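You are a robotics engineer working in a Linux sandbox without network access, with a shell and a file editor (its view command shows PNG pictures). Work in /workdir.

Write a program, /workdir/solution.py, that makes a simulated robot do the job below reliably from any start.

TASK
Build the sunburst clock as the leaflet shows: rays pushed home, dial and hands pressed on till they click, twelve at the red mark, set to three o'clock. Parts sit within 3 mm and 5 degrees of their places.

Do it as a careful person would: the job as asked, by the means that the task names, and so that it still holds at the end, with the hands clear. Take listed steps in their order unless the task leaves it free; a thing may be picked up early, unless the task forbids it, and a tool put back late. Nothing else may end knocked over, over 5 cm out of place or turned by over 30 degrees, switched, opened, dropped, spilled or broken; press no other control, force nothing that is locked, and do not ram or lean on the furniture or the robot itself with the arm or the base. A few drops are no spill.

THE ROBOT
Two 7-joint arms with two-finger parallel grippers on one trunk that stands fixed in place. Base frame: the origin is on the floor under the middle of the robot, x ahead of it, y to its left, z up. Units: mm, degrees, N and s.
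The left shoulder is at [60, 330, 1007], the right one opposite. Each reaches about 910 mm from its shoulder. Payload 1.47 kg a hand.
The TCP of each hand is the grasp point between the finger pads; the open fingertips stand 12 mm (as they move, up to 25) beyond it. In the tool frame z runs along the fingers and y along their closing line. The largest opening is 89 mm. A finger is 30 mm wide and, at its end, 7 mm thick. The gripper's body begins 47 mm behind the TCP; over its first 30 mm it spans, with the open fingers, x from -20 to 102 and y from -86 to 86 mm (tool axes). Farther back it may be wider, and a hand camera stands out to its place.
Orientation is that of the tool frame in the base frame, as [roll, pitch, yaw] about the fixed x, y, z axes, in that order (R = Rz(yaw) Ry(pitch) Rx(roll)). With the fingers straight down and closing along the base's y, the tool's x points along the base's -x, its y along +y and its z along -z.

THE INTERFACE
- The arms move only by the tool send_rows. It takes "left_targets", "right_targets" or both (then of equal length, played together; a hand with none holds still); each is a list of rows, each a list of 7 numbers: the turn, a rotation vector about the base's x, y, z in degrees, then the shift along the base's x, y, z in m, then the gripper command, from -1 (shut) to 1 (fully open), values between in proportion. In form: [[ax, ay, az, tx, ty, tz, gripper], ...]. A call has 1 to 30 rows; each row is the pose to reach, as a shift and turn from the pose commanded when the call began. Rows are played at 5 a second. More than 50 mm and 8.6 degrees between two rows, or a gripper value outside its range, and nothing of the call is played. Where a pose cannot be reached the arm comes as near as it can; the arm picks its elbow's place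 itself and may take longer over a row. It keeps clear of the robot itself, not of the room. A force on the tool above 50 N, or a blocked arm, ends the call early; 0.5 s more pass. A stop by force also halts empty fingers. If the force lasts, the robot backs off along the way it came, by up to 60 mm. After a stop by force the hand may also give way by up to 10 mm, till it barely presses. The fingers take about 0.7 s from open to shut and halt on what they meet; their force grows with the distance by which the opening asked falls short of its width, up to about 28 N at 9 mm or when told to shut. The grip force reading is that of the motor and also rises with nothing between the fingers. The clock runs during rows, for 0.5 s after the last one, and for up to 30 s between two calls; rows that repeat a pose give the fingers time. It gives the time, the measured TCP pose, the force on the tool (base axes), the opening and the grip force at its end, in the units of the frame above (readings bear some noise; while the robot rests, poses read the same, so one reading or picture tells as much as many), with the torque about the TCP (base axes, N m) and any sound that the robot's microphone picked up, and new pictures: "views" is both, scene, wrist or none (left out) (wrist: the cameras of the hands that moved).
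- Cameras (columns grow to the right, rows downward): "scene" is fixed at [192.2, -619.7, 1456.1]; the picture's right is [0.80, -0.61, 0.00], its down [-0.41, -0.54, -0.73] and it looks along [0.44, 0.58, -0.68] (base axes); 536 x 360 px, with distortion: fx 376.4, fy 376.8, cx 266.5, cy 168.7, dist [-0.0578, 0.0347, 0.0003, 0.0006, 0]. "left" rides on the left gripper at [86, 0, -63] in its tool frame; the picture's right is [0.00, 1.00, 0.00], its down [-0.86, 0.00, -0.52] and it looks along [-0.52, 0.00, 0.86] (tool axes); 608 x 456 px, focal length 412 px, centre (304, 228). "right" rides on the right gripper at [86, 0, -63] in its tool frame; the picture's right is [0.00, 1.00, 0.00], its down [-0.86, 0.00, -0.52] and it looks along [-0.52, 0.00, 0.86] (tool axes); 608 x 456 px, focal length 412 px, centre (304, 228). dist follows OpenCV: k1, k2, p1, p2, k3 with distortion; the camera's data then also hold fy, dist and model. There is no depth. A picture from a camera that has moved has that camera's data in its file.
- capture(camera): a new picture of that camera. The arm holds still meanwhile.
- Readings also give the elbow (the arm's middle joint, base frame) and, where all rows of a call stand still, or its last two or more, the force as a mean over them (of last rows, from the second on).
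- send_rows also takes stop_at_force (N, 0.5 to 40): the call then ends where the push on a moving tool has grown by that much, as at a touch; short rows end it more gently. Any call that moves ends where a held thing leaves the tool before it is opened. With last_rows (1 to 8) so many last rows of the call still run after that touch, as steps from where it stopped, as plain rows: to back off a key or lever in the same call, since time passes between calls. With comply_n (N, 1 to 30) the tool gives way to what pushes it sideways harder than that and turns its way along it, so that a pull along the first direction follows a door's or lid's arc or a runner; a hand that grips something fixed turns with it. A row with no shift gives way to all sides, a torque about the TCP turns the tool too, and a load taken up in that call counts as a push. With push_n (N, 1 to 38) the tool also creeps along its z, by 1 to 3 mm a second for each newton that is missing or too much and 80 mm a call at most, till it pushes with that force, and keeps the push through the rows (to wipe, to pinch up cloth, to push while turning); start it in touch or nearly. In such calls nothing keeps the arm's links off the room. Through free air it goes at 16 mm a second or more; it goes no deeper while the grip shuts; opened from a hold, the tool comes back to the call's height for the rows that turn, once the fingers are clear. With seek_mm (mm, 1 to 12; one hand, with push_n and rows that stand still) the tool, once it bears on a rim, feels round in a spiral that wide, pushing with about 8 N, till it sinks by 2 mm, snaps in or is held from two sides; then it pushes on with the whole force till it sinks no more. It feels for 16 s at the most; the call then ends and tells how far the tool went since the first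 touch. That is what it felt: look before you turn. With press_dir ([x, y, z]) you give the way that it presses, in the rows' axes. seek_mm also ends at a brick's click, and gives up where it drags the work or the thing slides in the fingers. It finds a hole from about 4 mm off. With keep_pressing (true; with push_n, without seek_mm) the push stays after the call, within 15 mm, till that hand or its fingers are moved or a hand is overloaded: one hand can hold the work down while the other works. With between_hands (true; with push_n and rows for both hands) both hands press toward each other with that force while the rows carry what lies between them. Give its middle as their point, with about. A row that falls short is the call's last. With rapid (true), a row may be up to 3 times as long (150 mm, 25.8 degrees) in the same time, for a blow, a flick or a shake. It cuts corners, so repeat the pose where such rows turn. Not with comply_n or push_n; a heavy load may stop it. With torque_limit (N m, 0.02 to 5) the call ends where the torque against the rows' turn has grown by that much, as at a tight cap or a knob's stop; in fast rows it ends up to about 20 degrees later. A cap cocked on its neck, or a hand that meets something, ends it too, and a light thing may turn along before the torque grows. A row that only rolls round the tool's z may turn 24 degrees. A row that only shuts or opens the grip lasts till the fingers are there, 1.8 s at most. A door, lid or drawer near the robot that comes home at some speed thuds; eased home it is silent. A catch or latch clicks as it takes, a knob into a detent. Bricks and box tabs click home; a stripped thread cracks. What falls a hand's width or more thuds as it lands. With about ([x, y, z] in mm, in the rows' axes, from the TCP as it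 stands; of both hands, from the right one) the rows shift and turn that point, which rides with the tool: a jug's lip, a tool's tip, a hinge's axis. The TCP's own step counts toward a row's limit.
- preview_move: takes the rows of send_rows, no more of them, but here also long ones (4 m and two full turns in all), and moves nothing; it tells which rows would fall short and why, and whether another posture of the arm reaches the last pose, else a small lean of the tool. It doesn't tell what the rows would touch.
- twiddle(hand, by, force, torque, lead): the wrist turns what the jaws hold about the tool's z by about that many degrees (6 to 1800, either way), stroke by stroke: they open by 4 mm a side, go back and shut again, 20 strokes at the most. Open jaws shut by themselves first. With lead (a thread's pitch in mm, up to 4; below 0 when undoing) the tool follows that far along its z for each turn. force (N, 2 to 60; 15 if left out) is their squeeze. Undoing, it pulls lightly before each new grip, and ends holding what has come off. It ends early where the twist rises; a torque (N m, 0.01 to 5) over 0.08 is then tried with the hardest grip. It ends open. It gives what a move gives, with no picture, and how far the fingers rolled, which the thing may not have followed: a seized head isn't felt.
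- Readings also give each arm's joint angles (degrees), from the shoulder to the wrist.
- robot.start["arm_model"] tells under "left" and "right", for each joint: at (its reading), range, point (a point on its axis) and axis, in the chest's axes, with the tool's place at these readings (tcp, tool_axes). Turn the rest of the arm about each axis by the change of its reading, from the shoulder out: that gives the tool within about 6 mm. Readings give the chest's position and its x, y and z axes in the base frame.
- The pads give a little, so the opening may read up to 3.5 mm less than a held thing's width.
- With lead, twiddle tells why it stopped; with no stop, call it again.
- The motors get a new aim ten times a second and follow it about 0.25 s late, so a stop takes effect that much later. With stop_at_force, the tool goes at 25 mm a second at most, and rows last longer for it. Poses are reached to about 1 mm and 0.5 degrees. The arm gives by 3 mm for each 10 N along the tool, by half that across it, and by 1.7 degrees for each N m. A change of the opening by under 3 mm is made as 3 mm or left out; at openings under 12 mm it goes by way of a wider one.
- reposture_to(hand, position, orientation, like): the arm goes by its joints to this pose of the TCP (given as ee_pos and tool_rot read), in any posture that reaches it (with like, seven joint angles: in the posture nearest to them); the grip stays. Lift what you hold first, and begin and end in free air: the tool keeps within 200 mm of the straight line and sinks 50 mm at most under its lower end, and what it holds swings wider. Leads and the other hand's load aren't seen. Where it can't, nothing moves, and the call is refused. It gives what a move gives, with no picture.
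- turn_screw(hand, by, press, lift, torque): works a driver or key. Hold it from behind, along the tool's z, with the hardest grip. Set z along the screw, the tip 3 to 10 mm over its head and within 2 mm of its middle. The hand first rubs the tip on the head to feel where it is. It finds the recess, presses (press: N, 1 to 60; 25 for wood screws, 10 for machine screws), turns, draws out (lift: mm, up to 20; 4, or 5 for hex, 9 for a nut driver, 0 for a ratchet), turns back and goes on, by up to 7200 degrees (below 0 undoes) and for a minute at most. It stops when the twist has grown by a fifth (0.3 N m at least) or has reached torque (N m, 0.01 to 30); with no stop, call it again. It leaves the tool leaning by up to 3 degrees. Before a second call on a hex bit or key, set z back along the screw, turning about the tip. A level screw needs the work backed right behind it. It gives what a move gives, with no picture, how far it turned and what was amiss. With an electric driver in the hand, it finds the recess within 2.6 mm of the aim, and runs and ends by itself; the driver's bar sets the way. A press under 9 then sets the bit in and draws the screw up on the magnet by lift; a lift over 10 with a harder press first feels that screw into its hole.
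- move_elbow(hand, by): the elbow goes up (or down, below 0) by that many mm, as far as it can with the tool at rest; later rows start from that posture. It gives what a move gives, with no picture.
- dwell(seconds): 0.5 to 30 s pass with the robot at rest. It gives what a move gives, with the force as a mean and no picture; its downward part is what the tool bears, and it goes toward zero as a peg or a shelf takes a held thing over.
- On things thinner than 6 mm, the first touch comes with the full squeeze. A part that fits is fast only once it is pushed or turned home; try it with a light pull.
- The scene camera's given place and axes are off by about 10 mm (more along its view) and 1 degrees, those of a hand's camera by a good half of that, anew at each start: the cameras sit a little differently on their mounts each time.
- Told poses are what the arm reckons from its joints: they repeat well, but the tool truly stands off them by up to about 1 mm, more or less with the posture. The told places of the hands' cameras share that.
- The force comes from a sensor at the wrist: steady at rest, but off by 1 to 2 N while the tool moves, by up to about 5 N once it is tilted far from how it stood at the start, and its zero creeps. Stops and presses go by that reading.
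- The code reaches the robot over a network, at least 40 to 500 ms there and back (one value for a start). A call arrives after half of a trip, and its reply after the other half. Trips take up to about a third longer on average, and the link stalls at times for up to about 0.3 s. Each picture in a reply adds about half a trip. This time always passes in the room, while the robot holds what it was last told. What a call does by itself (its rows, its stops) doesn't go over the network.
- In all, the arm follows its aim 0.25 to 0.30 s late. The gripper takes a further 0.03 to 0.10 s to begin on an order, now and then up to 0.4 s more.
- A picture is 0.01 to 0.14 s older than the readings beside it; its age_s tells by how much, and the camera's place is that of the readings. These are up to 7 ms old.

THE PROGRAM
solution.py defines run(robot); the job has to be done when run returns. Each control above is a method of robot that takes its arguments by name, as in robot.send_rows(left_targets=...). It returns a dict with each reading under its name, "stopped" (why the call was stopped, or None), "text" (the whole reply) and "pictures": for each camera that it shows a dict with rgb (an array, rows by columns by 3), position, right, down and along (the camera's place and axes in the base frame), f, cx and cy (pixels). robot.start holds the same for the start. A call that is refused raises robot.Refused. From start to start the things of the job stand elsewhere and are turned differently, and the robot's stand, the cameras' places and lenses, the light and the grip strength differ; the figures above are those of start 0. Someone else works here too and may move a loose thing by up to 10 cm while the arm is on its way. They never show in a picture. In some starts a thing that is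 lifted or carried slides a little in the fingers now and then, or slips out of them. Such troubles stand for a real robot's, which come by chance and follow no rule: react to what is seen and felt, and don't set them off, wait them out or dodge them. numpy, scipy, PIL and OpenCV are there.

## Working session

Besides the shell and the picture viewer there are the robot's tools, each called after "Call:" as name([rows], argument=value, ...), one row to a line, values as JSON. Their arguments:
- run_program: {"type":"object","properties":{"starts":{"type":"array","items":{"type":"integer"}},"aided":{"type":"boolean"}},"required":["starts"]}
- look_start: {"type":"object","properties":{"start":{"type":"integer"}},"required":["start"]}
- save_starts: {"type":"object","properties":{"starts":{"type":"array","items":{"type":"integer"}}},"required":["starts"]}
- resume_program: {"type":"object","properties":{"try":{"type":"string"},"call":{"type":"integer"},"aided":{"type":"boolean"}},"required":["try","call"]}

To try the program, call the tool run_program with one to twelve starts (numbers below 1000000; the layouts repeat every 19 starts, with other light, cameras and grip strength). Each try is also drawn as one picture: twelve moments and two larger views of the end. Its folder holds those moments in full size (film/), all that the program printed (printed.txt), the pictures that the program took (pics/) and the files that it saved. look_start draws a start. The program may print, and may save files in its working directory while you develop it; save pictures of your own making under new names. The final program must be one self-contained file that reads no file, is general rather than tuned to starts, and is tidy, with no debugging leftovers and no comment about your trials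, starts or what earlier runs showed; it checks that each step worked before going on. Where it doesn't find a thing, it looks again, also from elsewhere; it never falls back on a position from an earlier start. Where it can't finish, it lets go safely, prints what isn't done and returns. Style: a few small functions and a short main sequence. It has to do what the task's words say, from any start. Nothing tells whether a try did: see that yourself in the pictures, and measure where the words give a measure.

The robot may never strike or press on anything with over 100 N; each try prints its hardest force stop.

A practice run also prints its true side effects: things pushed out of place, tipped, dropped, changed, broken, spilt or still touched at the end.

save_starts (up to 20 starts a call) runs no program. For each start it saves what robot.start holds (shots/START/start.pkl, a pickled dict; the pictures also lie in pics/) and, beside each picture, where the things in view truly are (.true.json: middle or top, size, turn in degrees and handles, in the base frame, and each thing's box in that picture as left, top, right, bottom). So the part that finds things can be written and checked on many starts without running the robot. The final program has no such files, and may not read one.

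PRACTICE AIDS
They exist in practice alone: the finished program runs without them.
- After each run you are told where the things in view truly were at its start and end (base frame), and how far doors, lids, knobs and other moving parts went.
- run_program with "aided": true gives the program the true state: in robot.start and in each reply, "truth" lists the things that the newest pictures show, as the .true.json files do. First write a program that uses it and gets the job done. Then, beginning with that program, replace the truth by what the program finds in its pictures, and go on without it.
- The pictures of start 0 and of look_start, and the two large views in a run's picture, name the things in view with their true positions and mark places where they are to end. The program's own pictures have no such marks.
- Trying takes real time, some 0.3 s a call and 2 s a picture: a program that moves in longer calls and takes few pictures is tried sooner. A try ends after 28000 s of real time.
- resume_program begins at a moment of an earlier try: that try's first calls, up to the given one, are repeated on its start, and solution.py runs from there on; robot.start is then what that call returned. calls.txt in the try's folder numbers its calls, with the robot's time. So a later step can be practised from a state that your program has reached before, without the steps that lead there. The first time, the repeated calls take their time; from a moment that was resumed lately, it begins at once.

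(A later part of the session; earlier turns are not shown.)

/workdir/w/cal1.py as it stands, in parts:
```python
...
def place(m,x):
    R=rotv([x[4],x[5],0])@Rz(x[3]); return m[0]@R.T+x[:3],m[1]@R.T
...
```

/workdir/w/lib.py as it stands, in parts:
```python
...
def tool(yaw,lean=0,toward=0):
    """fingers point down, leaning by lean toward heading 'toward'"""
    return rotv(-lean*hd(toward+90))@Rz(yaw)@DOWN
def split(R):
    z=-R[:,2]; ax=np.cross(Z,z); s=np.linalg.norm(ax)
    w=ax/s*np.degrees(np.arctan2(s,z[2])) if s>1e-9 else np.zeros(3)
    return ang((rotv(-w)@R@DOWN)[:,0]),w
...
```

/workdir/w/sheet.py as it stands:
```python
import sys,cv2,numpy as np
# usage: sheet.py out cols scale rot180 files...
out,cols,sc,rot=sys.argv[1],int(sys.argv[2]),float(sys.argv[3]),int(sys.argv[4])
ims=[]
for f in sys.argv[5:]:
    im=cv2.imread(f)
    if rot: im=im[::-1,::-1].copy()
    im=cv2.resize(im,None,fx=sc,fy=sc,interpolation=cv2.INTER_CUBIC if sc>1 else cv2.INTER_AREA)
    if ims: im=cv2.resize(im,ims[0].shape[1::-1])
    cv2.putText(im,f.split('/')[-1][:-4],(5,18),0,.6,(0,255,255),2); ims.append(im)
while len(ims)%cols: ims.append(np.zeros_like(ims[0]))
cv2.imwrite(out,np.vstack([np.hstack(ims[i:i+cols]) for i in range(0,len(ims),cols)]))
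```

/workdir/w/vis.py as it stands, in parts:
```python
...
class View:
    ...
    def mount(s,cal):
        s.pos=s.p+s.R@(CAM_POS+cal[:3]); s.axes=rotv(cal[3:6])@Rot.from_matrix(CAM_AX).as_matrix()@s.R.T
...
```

```bash
cd /workdir; cut -c1-200 runs/013_start0/printed.txt | head -75; python3 w/sheet.py w/a.png 4 0.7 0 runs/013_start0/{dial_loose,dial_g1,shor_pre,shor_g0,shor_g1,shor_g2,shor_g3,shor_g5,long_pre,long_g1,long_g2,long_g3,long_g4,long_g5,side0,side1}.png
```

```text
relax [627.3, -79.9, 789.0] [0.1, 0.0, 1.0] [0.1, -0.07, 0.03] 20.5 []
  truth clock dial [633.0, -77.0, 762.0] -42.0 0 [755.0, 769.0]
  truth clock drum [633.0, -77.0, 756.0] 108.0 0 [730.0, 783.0]
move right [633. -77. 780.] err [0.  0.8 3.9] 0.0 stopped in row 4 (right hand): the force on the tool changed by as much as was asked; the commanded pose now lies on the row's line, as far along as t
touch [633.0, -76.2, 783.9] [0.2, -0.4, 0.9] [0.05, 0.03, -0.01] 39.6 ['stopped in row 4 (right hand): the force on the tool changed by as much as was asked; the ']
grip [633.1, -76.7, 784.9] [0.1, -0.3, 0.3] [0.02, 0.01, 0.0] 22.1 []
  truth clock dial [633.0, -77.0, 762.0] -42.0 0 [755.0, 769.0]
turn [633.2, -76.9, 785.2] [0.5, -0.4, 0.1] [0.04, 0.0, 0.0] 22.1 []
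  truth clock dial [633.0, -77.0, 762.0] 108.0 0 [755.0, 769.0]
  truth clock drum [633.0, -77.0, 756.0] 108.0 0 [730.0, 783.0]
push [636.4, -75.3, 783.6] [-12.2, -5.1, 33.9] [-0.22, 0.59, -0.01] 22.1 ['heard: snap']
ce: [-11.25, -4.79, 31.04]
right_wrist_torque: [-0.22, 0.59, -0.01]
right_finger_gap: 22.1
right_finger_force: 27.7
right_joint angles: [39.1, 45.2, -20.1, 85.2, 17.9, 52.6, -136.8]
right_elbow: [260.0, -190.9, 1177.9]
right joints allow a turn about the tool's z of: [330.0, -70.0]
chest position: [-0.9, -0.1, 1007.0]
chest axes: [[1.0, 0.0, 0.001], [0.0, 1.0, 0.0], [-0.001, 0.0, 1.0]]
heard: snap
['stopped', 'text', 'clock', 'chest position', 'chest axes', 'heard', 'truth', 'pictures']
  truth clock dial [636.0, -76.0, 761.0] 108.0 0 [754.0, 768.0]
  truth clock drum [636.0, -76.0, 756.0] 108.0 0 [730.0, 783.0]
after [636.4, -75.3, 783.6] [-12.2, -5.1, 33.9] [-0.22, 0.59, -0.01] 22.1 ['heard: snap']
after [636.4, -75.3, 783.6] [-12.0, -5.0, 33.9] [-0.22, 0.61, -0.01] 22.1 []
turn [638.0, -76.3, 783.8] [-7.4, -5.4, 31.4] [-0.11, 0.53, 0.15] 21.4 []
  truth clock dial [636.0, -75.0, 761.0] 107.0 0 [754.0, 768.0]
  truth clock drum [636.0, -75.0, 756.0] 108.0 0 [730.0, 783.0]
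turn [637.8, -75.2, 783.9] [-9.1, -4.2, 32.3] [-0.08, 0.62, -0.27] 22.1 []
  truth clock dial [637.0, -75.0, 761.0] 111.0 0 [754.0, 768.0]
  truth clock drum [637.0, -75.0, 756.0] 109.0 0 [730.0, 783.0]
move left [617.5 385.7 760. ] err [-0.1 -0.6  3. ] 0.0 stopped in row 5 (left hand): the force on the tool changed by as much as was asked; the commanded pose now lies on the row's line, as far along 
touch [617.4, 385.1, 763.0] [-0.1, 0.0, 0.5] [-0.02, 0.0, 0.01] 29.7 ['stopped in row 5 (left hand): the force on the tool changed by as much as was asked; the c']
grip [617.3, 385.0, 764.0] [0.1, 0.0, 0.1] [0.0, 0.01, 0.0] 15.8 []
  truth short hour hand [633.0, 382.0, 742.0] -8.0 0 [738.0, 746.0]
lift [617.8, 384.9, 785.5] [-0.1, 0.0, 0.0] [0.0, -0.02, 0.0] 15.8 []
  truth short hour hand [634.0, 383.0, 823.0] -8.0 0 [819.0, 827.0]
  truth short hour hand [627.0, -62.0, 801.0] 109.0 0 [797.0, 805.0]
  truth clock drum [637.0, -75.0, 756.0] 109.0 0 [730.0, 783.0]
[5.15 1.93 0.  ]
over [637.7, -75.7, 811.4] [0.2, 0.1, -0.1] [-0.01, 0.02, 0.0] 15.8 []
down [637.8, -75.7, 801.5] [-0.3, 0.1, 0.3] [0.02, 0.0, 0.0] 15.8 ['stopped in row 7 (left hand): the force on the tool changed by as much as was asked; the c']
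exp 794.5
  truth short hour hand [632.0, -61.0, 779.0] 110.0 0 [775.0, 784.0]
0 [637.2, -75.5, 800.4] [-0.9, 0.1, 0.3] [0.03, 0.02, 0.01] 15.8 []
1 [637.6, -75.4, 798.4] [-0.1, -0.1, 0.1] [0.02, -0.02, 0.01] 15.8 []
2 [637.5, -75.3, 796.5] [-0.1, 0.0, 0.1] [0.0, -0.01, 0.01] 15.8 []
3 [637.6, -75.4, 796.0] [0.0, 0.0, 0.4] [0.01, -0.01, 0.0] 15.8 []
4 [637.6, -75.5, 795.7] [-0.9, 0.5, 2.9] [0.01, -0.02, 0.0] 15.8 []
5 [637.7, -75.5, 795.7] [-2.1, 1.4, 4.6] [0.04, 0.02, 0.0] 15.8 []
6 [637.8, -75.6, 795.6] [-2.2, 1.6, 5.7] [0.04, 0.02, 0.0] 15.8 []
7 [638.0, -76.0, 794.5] [-3.1, 2.0, 7.2] [0.06, 0.01, 0.01] 15.8 ['heard: snap']
  truth short hour hand [632.0, -61.0, 773.0] 110.0 0 [769.0, 777.0]
relax [637.3, -75.9, 798.9] [0.0, -0.2, -3.4] [0.03, -0.01, 0.01] 15.8 []
turn [637.6, -75.2, 798.6] [-0.1, 0.0, -3.8] [0.01, -0.03, -0.01] 15.8 []
  truth short hour hand [635.0, -60.0, 777.0] 100.0 1 [772.0, 781.0]
  truth clock drum [637.0, -75.0, 760.0] 98.0 0 [733.0, 787.0]
turn [637.9, -75.0, 799.0] [-0.1, 0.0, -3.7] [0.0, -0.03, 0.0] 15.8 []
  truth short hour hand [632.0, -60.0, 777.0] 110.0 1 [773.0, 781.0]
  truth clock drum [637.0, -75.0, 761.0] 108.0 1 [734.0, 788.0]
  truth short hour hand [632.0, -60.0, 773.0] 110.0 0 [769.0, 777.0]
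move left [725.9 367.3 760. ] err [0.  0.9 2.8] 0.1 stopped in row 6 (left hand): the force on the tool changed by as much as was asked; the commanded pose now lies on the row's line, as far along as 
touch [725.9, 368.2, 762.8] [-0.3, -0.1, 0.6] [0.01, -0.02, 0.0] 30.0 ['stopped in row 6 (left hand): the force on the tool changed by as much as was asked; the c']
grip [726.0, 368.0, 763.8] [-0.2, -0.1, 0.1] [0.02, -0.03, 0.01] 13.9 []
  truth long minute hand [751.0, 364.0, 743.0] -99.0 0 [738.0, 748.0]
lift [725.5, 367.7, 784.4] [-0.2, 0.1, 0.0] [-0.01, -0.03, 0.0] 13.9 []
  truth long minute hand [750.0, 364.0, 824.0] -99.0 0 [819.0, 829.0]
  truth long minute hand [610.0, -89.0, 803.0] 116.0 0 [798.0, 808.0]
  truth clock drum [638.0, -75.0, 756.0] 108.0 0 [730.0, 783.0]
[4.7  6.43 0.  ]
over [637.5, -70.6, 809.6] [0.0, 0.1, -0.1] [0.0, 0.0, 0.0] 13.9 []
down [637.9, -70.6, 808.1] [-0.2, 0.0, 0.5] [0.01, -0.03, 0.0] 13.9 ['stopped in row 4 (left hand): the force on the tool changed by as much as was asked; the c']
exp 802.3
  truth long minute hand [616.0, -82.0, 788.0] 117.0 0 [782.0, 793.0]
```

View /workdir/w/a.png

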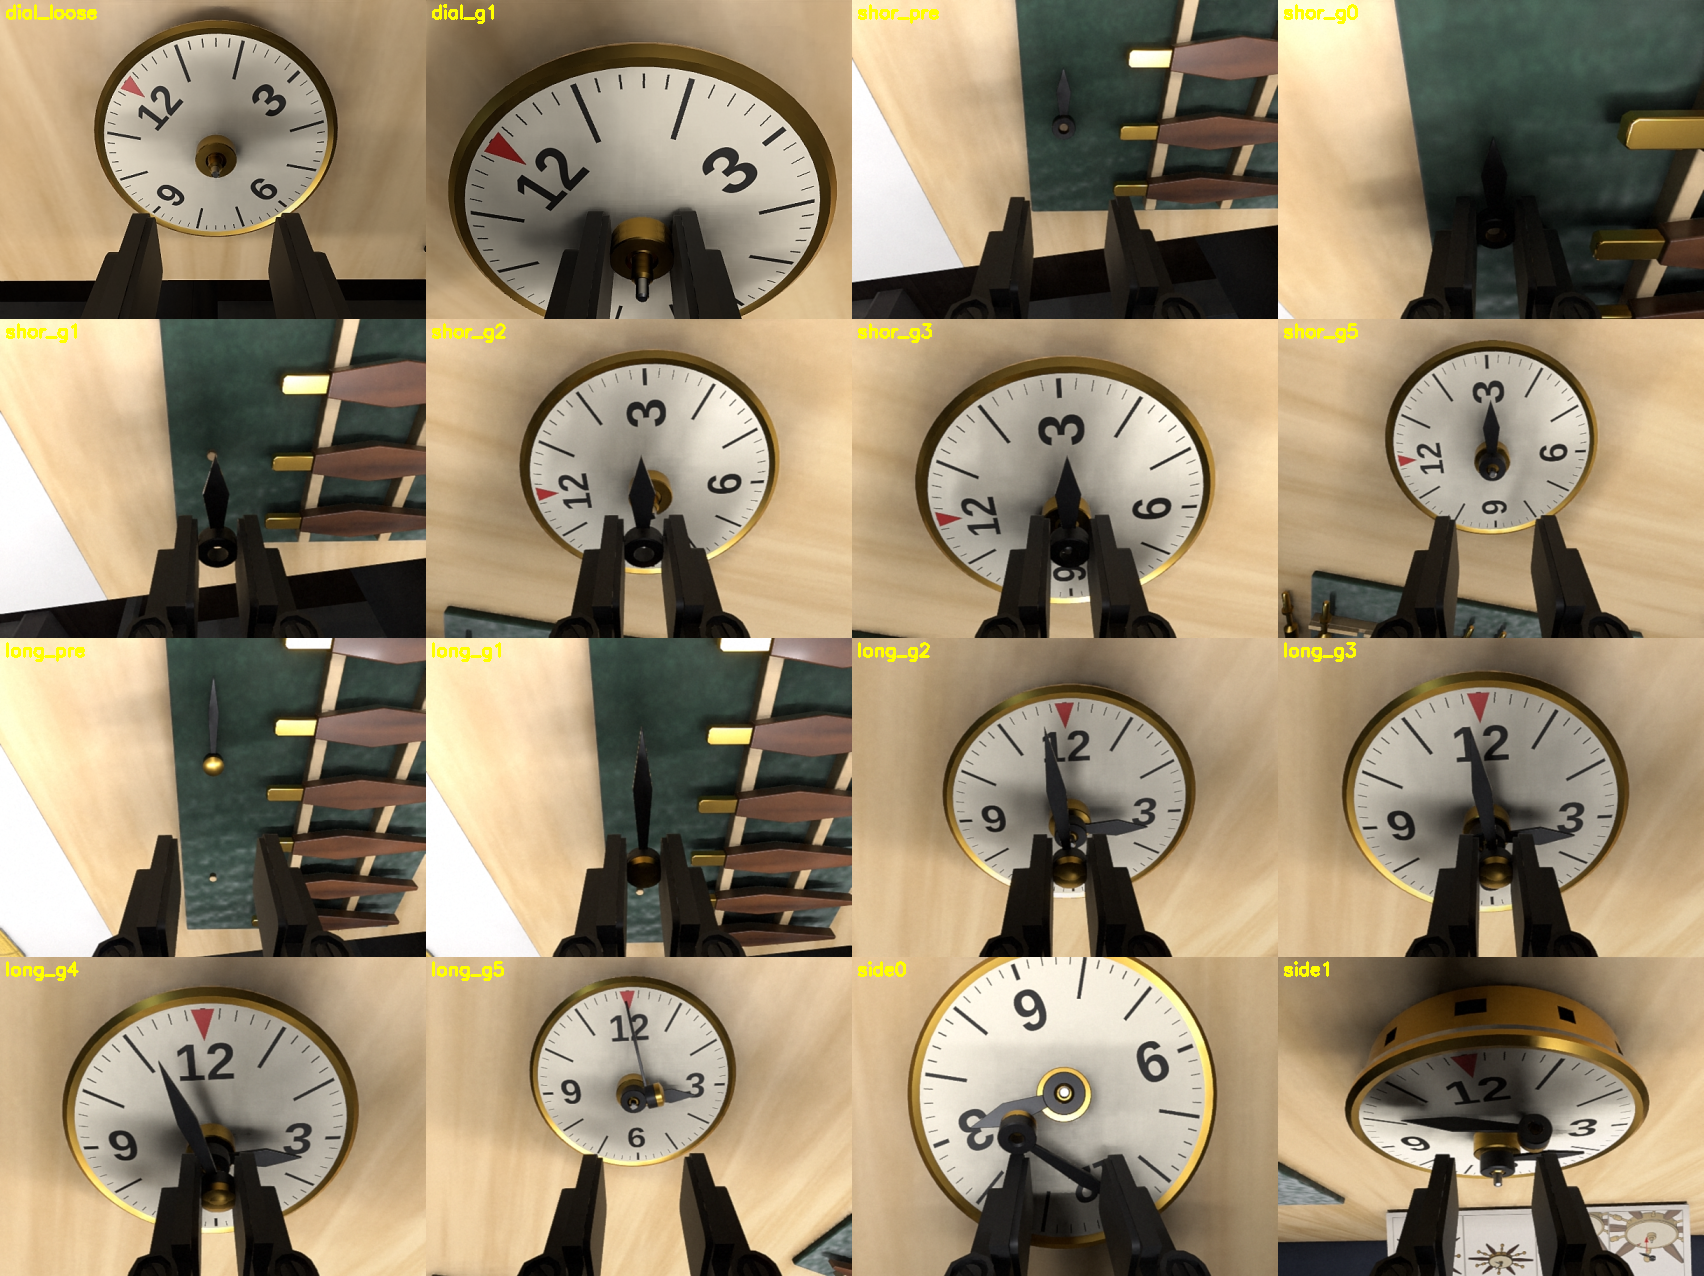

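```bash
mkdir -p /workdir/s; cd /workdir; cat > s/a_base.py <<'E'
"""Builds the sunburst clock: walnut rays, brass rods, dial, hour hand, minute hand.

Lengths are in mm, angles in degrees, forces in N, places in the base frame.
"""
import cv2
import numpy as np
from scipy import fft, ndimage
from scipy.optimize import least_squares
from scipy.spatial.transform import Rotation


class Setback(Exception):
    """A step did not work; it may be tried again."""


# ---------------------------------------------------------------- geometry

UP = np.array([0.0, 0.0, 1.0])
FLIP = np.diag([1.0, -1.0, -1.0])


def turn(vector):
    return Rotation.from_rotvec(vector, degrees=True).as_matrix()


def turn_vector(axes):
    return Rotation.from_matrix(axes).as_rotvec(degrees=True)


def spin(angle):
    return turn(angle * UP)


def along(heading):
    return spin(heading)[:, 0]


def heading_of(vector):
    return np.degrees(np.arctan2(vector[1], vector[0]))


def wrap(angle, period=360):
    return (angle + period / 2) % period - period / 2


def unit(vectors):
    return vectors / np.maximum(np.linalg.norm(vectors, axis=-1, keepdims=True), 1e-9)


def apart(a, b):
    """Distance seen from above."""
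    return np.linalg.norm(np.asarray(a)[..., :2] - np.asarray(b)[..., :2], axis=-1)


def at_height(point, z):
    return np.array([point[0], point[1], z])


def tilt_of(normal):
    """Rotation vector that takes the vertical to this direction."""
    return unit(np.cross(UP, normal)) * np.degrees(np.arccos(np.clip(normal[2], -1, 1)))


def tool_axes(camera_side, lean=0.0, toward=0.0):
    """Fingers down and leaning toward a heading, with the camera on the given side."""
    return turn(-lean * along(toward + 90)) @ spin(camera_side) @ FLIP


def heading_and_tilt(axes):
    tilt = tilt_of(axes[:, 2])
    return heading_of(turn(-tilt) @ axes[:, 0]), tilt


# ---------------------------------------------------------------- the robot

CAMERA_PLACE = np.array([86.0, 0.0, -63.0])
CAMERA_AXES = Rotation.from_matrix([[0, 1, 0], [-0.8566, 0, -0.5161], [-0.5161, 0, 0.8566]]).as_matrix()
CAMERA_SLANT = 31.0
WIDE_OPEN = 88.8


def fingertip(gap):
    """How far the fingertips stand beyond the TCP."""
    return np.interp(gap, [0, 24, 50, 70, 89], [24.6, 25.5, 23.0, 19.0, 12.6])


class View:
    """A wrist camera's picture and the pose of the tool that took it."""

    def __init__(self, picture, arm):
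        self.rgb = np.asarray(picture["rgb"], np.float32)
        self.focal = picture["f"]
        self.centre = np.array([picture["cx"], picture["cy"]]) - 0.5
        self.size = np.array(self.rgb.shape[1::-1])
        self.tcp, self.tool, self.gap = arm.tcp, arm.axes, arm.gap
        self.set_mount(arm.mount)

    def set_mount(self, mount):
        self.place = self.tcp + self.tool @ (CAMERA_PLACE + mount[:3])
        self.axes = turn(mount[3:]) @ CAMERA_AXES @ self.tool.T

    def project(self, points):
        seen = (points - self.place) @ self.axes.T
        return self.centre + self.focal * seen[..., :2] / np.maximum(seen[..., 2:], 1.0)

    def on_level(self, pixels, z):
        sight = (pixels - self.centre) / self.focal @ self.axes[:2] + self.axes[2]
        return self.place + sight * (z - self.place[2]) / np.minimum(sight[..., 2:], -0.05)


class Arm:
    """One arm with its gripper and camera. Both arms share the dict of readings."""

    def __init__(self, robot, name, readings):
        self.robot, self.name, self.readings = robot, name, readings
        self.side = 1 if name == "left" else -1
        self.shoulder = np.array([60.0, 330.0 * self.side, 1007.0])
        self.opening = WIDE_OPEN
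        self.mount = np.zeros(6)
        self.wound = self.outward(self.tcp) + self.side * self.read("joint angles")[6]

    def read(self, key):
        return np.array(self.readings[f"{self.name}_{key}"], float)

    @property
    def tcp(self):
        return self.read("ee_pos")

    @property
    def axes(self):
        return Rotation.from_euler("xyz", self.read("tool_rot"), degrees=True).as_matrix()

    @property
    def gap(self):
        return float(self.read("finger_gap"))

    @property
    def force(self):
        return self.read("wrist_force")

    def outward(self, point):
        return heading_of(point - self.shoulder)

    def rows(self, steps):
        return [[*map(float, rotation), *map(float, shift / 1000), self.opening / WIDE_OPEN * 2 - 1]
                for rotation, shift in steps]

    def play(self, steps, **options):
        """Plays (turn, shift) steps. True if they ran to their end."""
        reply = self.robot.send_rows(**{f"{self.name}_targets": self.rows(steps)}, **options)
        self.readings.update({"heard": None, **reply})
        self.wound += wrap(heading_and_tilt(self.axes @ FLIP)[0] - self.wound)
        return not reply["stopped"]

    def move(self, target, axes=None, pace=40.0, **options):
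        """Goes straight to a pose, turning the wrist the way round that its joint allows."""
        heading, tilt = heading_and_tilt((self.axes if axes is None else axes) @ FLIP)
        heading = self.wound + wrap(heading - self.wound)
        twist = heading - self.outward(target)
        if abs(twist) > 195 and abs(heading - self.wound) > 15:
            heading -= 360 * np.sign(twist)
        while True:
            start, tilt0 = self.axes, tilt_of(-self.axes[:, 2])
            shift, swing = target - self.tcp, heading - self.wound
            count = int(max(np.linalg.norm(shift) / pace, np.hypot(swing, np.linalg.norm(tilt - tilt0)) / 8)) + 1
            parts = np.arange(1, count + 1)[:20] / count
            steps = [(turn_vector(turn(tilt0 + (tilt - tilt0) * t) @ tool_axes(self.wound + swing * t) @ start.T), shift * t)
                     for t in parts]
            if not self.play(steps, **options):
                return False
            missed = np.linalg.norm(target - self.tcp) - np.linalg.norm(shift) * (1 - parts[-1])
            if count <= 20 or missed > 10 or abs(heading - self.wound) > abs(swing) * (1 - parts[-1]) + 10:
                return missed < 4 and abs(heading - self.wound) < 4

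    def jaws(self, opening):
        self.opening = opening
        self.play([(np.zeros(3), np.zeros(3))])

    def view(self):
        return View(self.robot.capture(camera=self.name)["pictures"][self.name], self)

    def look_at(self, point, distance, axes):
        self.move(point - axes @ (CAMERA_AXES[2] * distance + CAMERA_PLACE), axes)
        return self.view()
E
cat > solution.py <<'E'
import sys,os,pickle
sys.path.insert(0,'/workdir/s')
from a_base import *
def run(robot):
    rd=dict(robot.start); L,R=Arm(robot,'left',rd),Arm(robot,'right',rd)
    out={}; cap=robot.capture; truth={}
    class Spy:
        def __getattr__(s,k): return getattr(robot,k)
        def capture(s,**k):
            r=cap(**k); truth['t']=r.get('truth'); return r
        def send_rows(s,**k):
            r=robot.send_rows(**k)
            ex=[e[:150] for e in r['text'].split('chest axes')[1].split('\n')[1:]]
            if ex: print(ex)
            return r
    L.robot=R.robot=Spy()
    def keep(n,v):
        d=dict(v.__dict__); d['rgb']=v.rgb.astype(np.uint8); d['truth']=truth['t']; out[n]=d
    down=tool_axes(0,31,0)
    keep('s_left',L.look_at(np.array([690,330,730.]),440,down))
    keep('s_right',R.look_at(np.array([690,-400,730.]),440,down))
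    keep('s_mid',R.look_at(np.array([690,-60,730.]),440,down))
    D=at_height([t for t in truth['t'] if t['name']=='clock drum'][0]['centre'],754)
    for A,B in ((R,L),(L,R)):
        B.move(np.array([520,B.side*420,1000.]),tool_axes(0))
        o=A.outward(D)
        for i,(side,lean,dist) in enumerate(((0,31,260),(0,25,160),(90,12,190),(170,8,200),(-90,12,190))):
            keep(f'cal_{A.name}{i}',A.look_at(D,dist,tool_axes(o+side*A.side,lean,o)))
    T=out['s_left']['truth']
    for n in ('short hour hand','long minute hand'):
        t=[t for t in T if t['name']==n][0]; c=np.array(t['centre']); y=t['yaw']+(90 if 'long' in n else 0)
        L.opening=30
        keep(n.split()[1],L.look_at(c,170,tool_axes(y,15,L.outward(c))))
    L.move(np.array([520,420,1000.]),tool_axes(0))
    T=out['s_right']['truth']
    t=[t for t in T if t['name']=='clock dial'][0]; c=np.array(t['centre']); o=R.outward(c); R.opening=40
    keep('dial',R.look_at(c,210,tool_axes(o,40,o)))
    pickle.dump(out,open('views.pkl','wb'))
E
```

```text
(no output)
```

Call:
run_program(starts=[19,20,21], aided=true)

```text
start 19: the program crashed; ended at 0 s after 1 calls; force stops 0; side effects: none; picture: runs/014_start19/film.png
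truly, at the start (base frame, mm): clock drum middle [633.0, -76.0, 756.0], turned 108.0 degrees; walnut ray middle [556.0, 291.0, 752.0], turned -100.0 degrees; brass rod middle [540.0, -324.0, 750.0], turned -90.0 degrees; walnut ray middle [601.0, 283.0, 752.0], turned -100.0 degrees; brass rod middle [500.0, -346.0, 737.0], turned -85.0 degrees; walnut ray middle [646.0, 275.0, 752.0], turned -100.0 degrees; brass rod middle [610.0, -324.0, 750.0], turned -90.0 degrees; walnut ray middle [692.0, 267.0, 752.0], turned -100.0 degrees; brass rod middle [645.0, -324.0, 750.0], turned -90.0 degrees; walnut ray middle [737.0, 260.0, 752.0], turned -100.0 degrees; brass rod middle [680.0, -324.0, 750.0], turned -90.0 degrees; walnut ray middle [782.0, 252.0, 752.0], turned -100.0 degrees; brass rod middle [715.0, -324.0, 750.0], turned -90.0 degrees; clock dial middle [830.0, -400.0, 748.0], turned -66.0 degrees; short hour hand middle [633.0, 383.0, 742.0], turned -10.0 degrees; long minute hand middle [750.0, 363.0, 743.0], turned -100.0 degrees
truly, at the end (base frame, mm): clock drum middle [633.0, -76.0, 756.0], turned 108.0 degrees; walnut ray middle [556.0, 291.0, 752.0], turned -100.0 degrees; brass rod middle [540.0, -324.0, 750.0], turned -90.0 degrees; walnut ray middle [601.0, 283.0, 752.0], turned -100.0 degrees; brass rod middle [500.0, -346.0, 737.0], turned -85.0 degrees; walnut ray middle [646.0, 275.0, 752.0], turned -100.0 degrees; brass rod middle [610.0, -324.0, 750.0], turned -90.0 degrees; walnut ray middle [692.0, 267.0, 752.0], turned -100.0 degrees; brass rod middle [645.0, -324.0, 750.0], turned -90.0 degrees; walnut ray middle [737.0, 260.0, 752.0], turned -100.0 degrees; brass rod middle [680.0, -324.0, 750.0], turned -90.0 degrees; walnut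 ray middle [782.0, 252.0, 752.0], turned -100.0 degrees; brass rod middle [715.0, -324.0, 750.0], turned -90.0 degrees; clock dial middle [830.0, -400.0, 748.0], turned -66.0 degrees; short hour hand middle [633.0, 383.0, 742.0], turned -10.0 degrees; long minute hand middle [750.0, 363.0, 743.0], turned -100.0 degrees
Traceback (most recent call last):
  File "solution.py", line 20, in run
    keep('s_left',L.look_at(np.array([690,330,730.]),440,down))
                  ~~~~~~~~~^^^^^^^^^^^^^^^^^^^^^^^^^^^^^^^^^^^
  File "/workdir/s/a_base.py", line 183, in look_at
    self.move(point - axes @ (CAMERA_AXES[2] * distance + CAMERA_PLACE), axes)
    ~~~~~~~~~^^^^^^^^^^^^^^^^^^^^^^^^^^^^^^^^^^^^^^^^^^^^^^^^^^^^^^^^^^^^^^^^^
  File "/workdir/s/a_base.py", line 169, in move
    if not self.play(steps, **options):
           ~~~~~~~~~^^^^^^^^^^^^^^^^^^
  File "/workdir/s/a_base.py", line 150, in play
    reply = self.robot.send_rows(**{f"{self.name}_targets": self.rows(steps)}, **options)
  File "solution.py", line 12, in send_rows
    r=robot.send_rows(**k)
Refused: row 1 steps farther than a row can; nothing moved

start 20: the program crashed; ended at 8 s after 4 calls; force stops 0; side effects: none; picture: runs/014_start20/film.png
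truly, at the start (base frame, mm): clock drum middle [659.0, -94.0, 756.0], turned -173.0 degrees; walnut ray middle [564.0, 190.0, 752.0], turned -96.0 degrees; brass rod middle [538.0, -425.0, 750.0], turned -91.0 degrees; walnut ray middle [610.0, 185.0, 752.0], turned -96.0 degrees; brass rod middle [573.0, -425.0, 750.0], turned -91.0 degrees; walnut ray middle [656.0, 180.0, 752.0], turned -96.0 degrees; brass rod middle [608.0, -426.0, 750.0], turned -91.0 degrees; walnut ray middle [701.0, 175.0, 752.0], turned -96.0 degrees; brass rod middle [846.0, -346.0, 737.0], turned -6.0 degrees; walnut ray middle [747.0, 170.0, 752.0], turned -96.0 degrees; brass rod middle [550.0, -562.0, 737.0], turned -5.0 degrees; walnut ray middle [793.0, 165.0, 752.0], turned -96.0 degrees; brass rod middle [713.0, -428.0, 750.0], turned -91.0 degrees; clock dial middle [821.0, -475.0, 754.0], turned 16.0 degrees; yellow t-shirt middle [725.0, 670.0, 732.0], its own corners (two of the hem, then the upper outer ends) [[520.0, 519.0, 732.0], [520.0, 820.0, 733.0], [826.0, 900.0, 733.0], [826.0, 439.0, 733.0]], the middle of its top edge [905.0, 670.0, 732.0], 100% lying open
truly, at the end (base frame, mm): clock drum middle [659.0, -94.0, 756.0], turned -173.0 degrees; walnut ray middle [564.0, 190.0, 752.0], turned -96.0 degrees; brass rod middle [538.0, -425.0, 750.0], turned -91.0 degrees; walnut ray middle [610.0, 185.0, 752.0], turned -96.0 degrees; brass rod middle [573.0, -425.0, 750.0], turned -91.0 degrees; walnut ray middle [656.0, 180.0, 752.0], turned -96.0 degrees; brass rod middle [608.0, -426.0, 750.0], turned -91.0 degrees; walnut ray middle [701.0, 175.0, 752.0], turned -96.0 degrees; brass rod middle [846.0, -346.0, 737.0], turned -6.0 degrees; walnut ray middle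 [747.0, 170.0, 752.0], turned -96.0 degrees; brass rod middle [550.0, -562.0, 737.0], turned -5.0 degrees; walnut ray middle [793.0, 165.0, 752.0], turned -96.0 degrees; brass rod middle [713.0, -428.0, 750.0], turned -91.0 degrees; clock dial middle [821.0, -475.0, 754.0], turned 16.0 degrees; short hour hand middle [636.0, 286.0, 742.0], turned -6.0 degrees; long minute hand middle [754.0, 274.0, 743.0], turned -96.0 degrees
Traceback (most recent call last):
  File "solution.py", line 21, in run
    keep('s_right',R.look_at(np.array([690,-400,730.]),440,down))
                   ~~~~~~~~~^^^^^^^^^^^^^^^^^^^^^^^^^^^^^^^^^^^^
  File "/workdir/s/a_base.py", line 183, in look_at
    self.move(point - axes @ (CAMERA_AXES[2] * distance + CAMERA_PLACE), axes)
    ~~~~~~~~~^^^^^^^^^^^^^^^^^^^^^^^^^^^^^^^^^^^^^^^^^^^^^^^^^^^^^^^^^^^^^^^^^
  File "/workdir/s/a_base.py", line 169, in move
    if not self.play(steps, **options):
           ~~~~~~~~~^^^^^^^^^^^^^^^^^^
  File "/workdir/s/a_base.py", line 150, in play
    reply = self.robot.send_rows(**{f"{self.name}_targets": self.rows(steps)}, **options)
  File "solution.py", line 12, in send_rows
    r=robot.send_rows(**k)
Refused: row 1 steps farther than a row can; nothing moved

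start 21: the program crashed; ended at 0 s after 1 calls; force stops 0; side effects: none; picture: runs/014_start21/film.png
truly, at the start (base frame, mm): clock drum middle [703.0, -131.0, 756.0], turned -18.0 degrees; walnut ray middle [569.0, 234.0, 752.0], turned -91.0 degrees; brass rod middle [546.0, -368.0, 750.0], turned -95.0 degrees; walnut ray middle [615.0, 233.0, 752.0], turned -91.0 degrees; brass rod middle [581.0, -371.0, 750.0], turned -95.0 degrees; walnut ray middle [661.0, 232.0, 752.0], turned -91.0 degrees; brass rod middle [616.0, -374.0, 750.0], turned -95.0 degrees; walnut ray middle [707.0, 232.0, 752.0], turned -91.0 degrees; brass rod middle [650.0, -377.0, 750.0], turned -95.0 degrees; walnut ray middle [753.0, 231.0, 752.0], turned -91.0 degrees; brass rod middle [685.0, -380.0, 750.0], turned -95.0 degrees; walnut ray middle [799.0, 230.0, 752.0], turned -91.0 degrees; brass rod middle [720.0, -383.0, 750.0], turned -95.0 degrees; clock dial middle [865.0, -437.0, 750.0], turned 175.0 degrees; short hour hand middle [632.0, 337.0, 742.0], turned -1.0 degrees; long minute hand middle [751.0, 335.0, 743.0], turned -91.0 degrees
truly, at the end (base frame, mm): clock drum middle [703.0, -131.0, 756.0], turned -18.0 degrees; walnut ray middle [569.0, 234.0, 752.0], turned -91.0 degrees; brass rod middle [546.0, -368.0, 750.0], turned -95.0 degrees; walnut ray middle [615.0, 233.0, 752.0], turned -91.0 degrees; brass rod middle [581.0, -371.0, 750.0], turned -95.0 degrees; walnut ray middle [661.0, 232.0, 752.0], turned -91.0 degrees; brass rod middle [616.0, -374.0, 750.0], turned -95.0 degrees; walnut ray middle [707.0, 232.0, 752.0], turned -91.0 degrees; brass rod middle [650.0, -377.0, 750.0], turned -95.0 degrees; walnut ray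 middle [753.0, 231.0, 752.0], turned -91.0 degrees; brass rod middle [685.0, -380.0, 750.0], turned -95.0 degrees; walnut ray middle [799.0, 230.0, 752.0], turned -91.0 degrees; brass rod middle [720.0, -383.0, 750.0], turned -95.0 degrees; clock dial middle [865.0, -437.0, 750.0], turned 175.0 degrees; short hour hand middle [632.0, 337.0, 742.0], turned -1.0 degrees; long minute hand middle [751.0, 335.0, 743.0], turned -91.0 degrees
Traceback (most recent call last):
  File "solution.py", line 20, in run
    keep('s_left',L.look_at(np.array([690,330,730.]),440,down))
                  ~~~~~~~~~^^^^^^^^^^^^^^^^^^^^^^^^^^^^^^^^^^^
  File "/workdir/s/a_base.py", line 183, in look_at
    self.move(point - axes @ (CAMERA_AXES[2] * distance + CAMERA_PLACE), axes)
    ~~~~~~~~~^^^^^^^^^^^^^^^^^^^^^^^^^^^^^^^^^^^^^^^^^^^^^^^^^^^^^^^^^^^^^^^^^
  File "/workdir/s/a_base.py", line 169, in move
    if not self.play(steps, **options):
           ~~~~~~~~~^^^^^^^^^^^^^^^^^^
  File "/workdir/s/a_base.py", line 150, in play
    reply = self.robot.send_rows(**{f"{self.name}_targets": self.rows(steps)}, **options)
  File "solution.py", line 12, in send_rows
    r=robot.send_rows(**k)
Refused: row 1 steps farther than a row can; nothing moved
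```

```bash
cd /workdir; ls runs | tail -3
```

```text
014_start19
014_start20
014_start21
```

```bash
cd /workdir; sed -i 's|np.hypot(swing, np.linalg.norm(tilt - tilt0)) / 8|(abs(swing) + np.linalg.norm(tilt - tilt0)) / 8.4|' s/a_base.py
```

```text
(no output)
```

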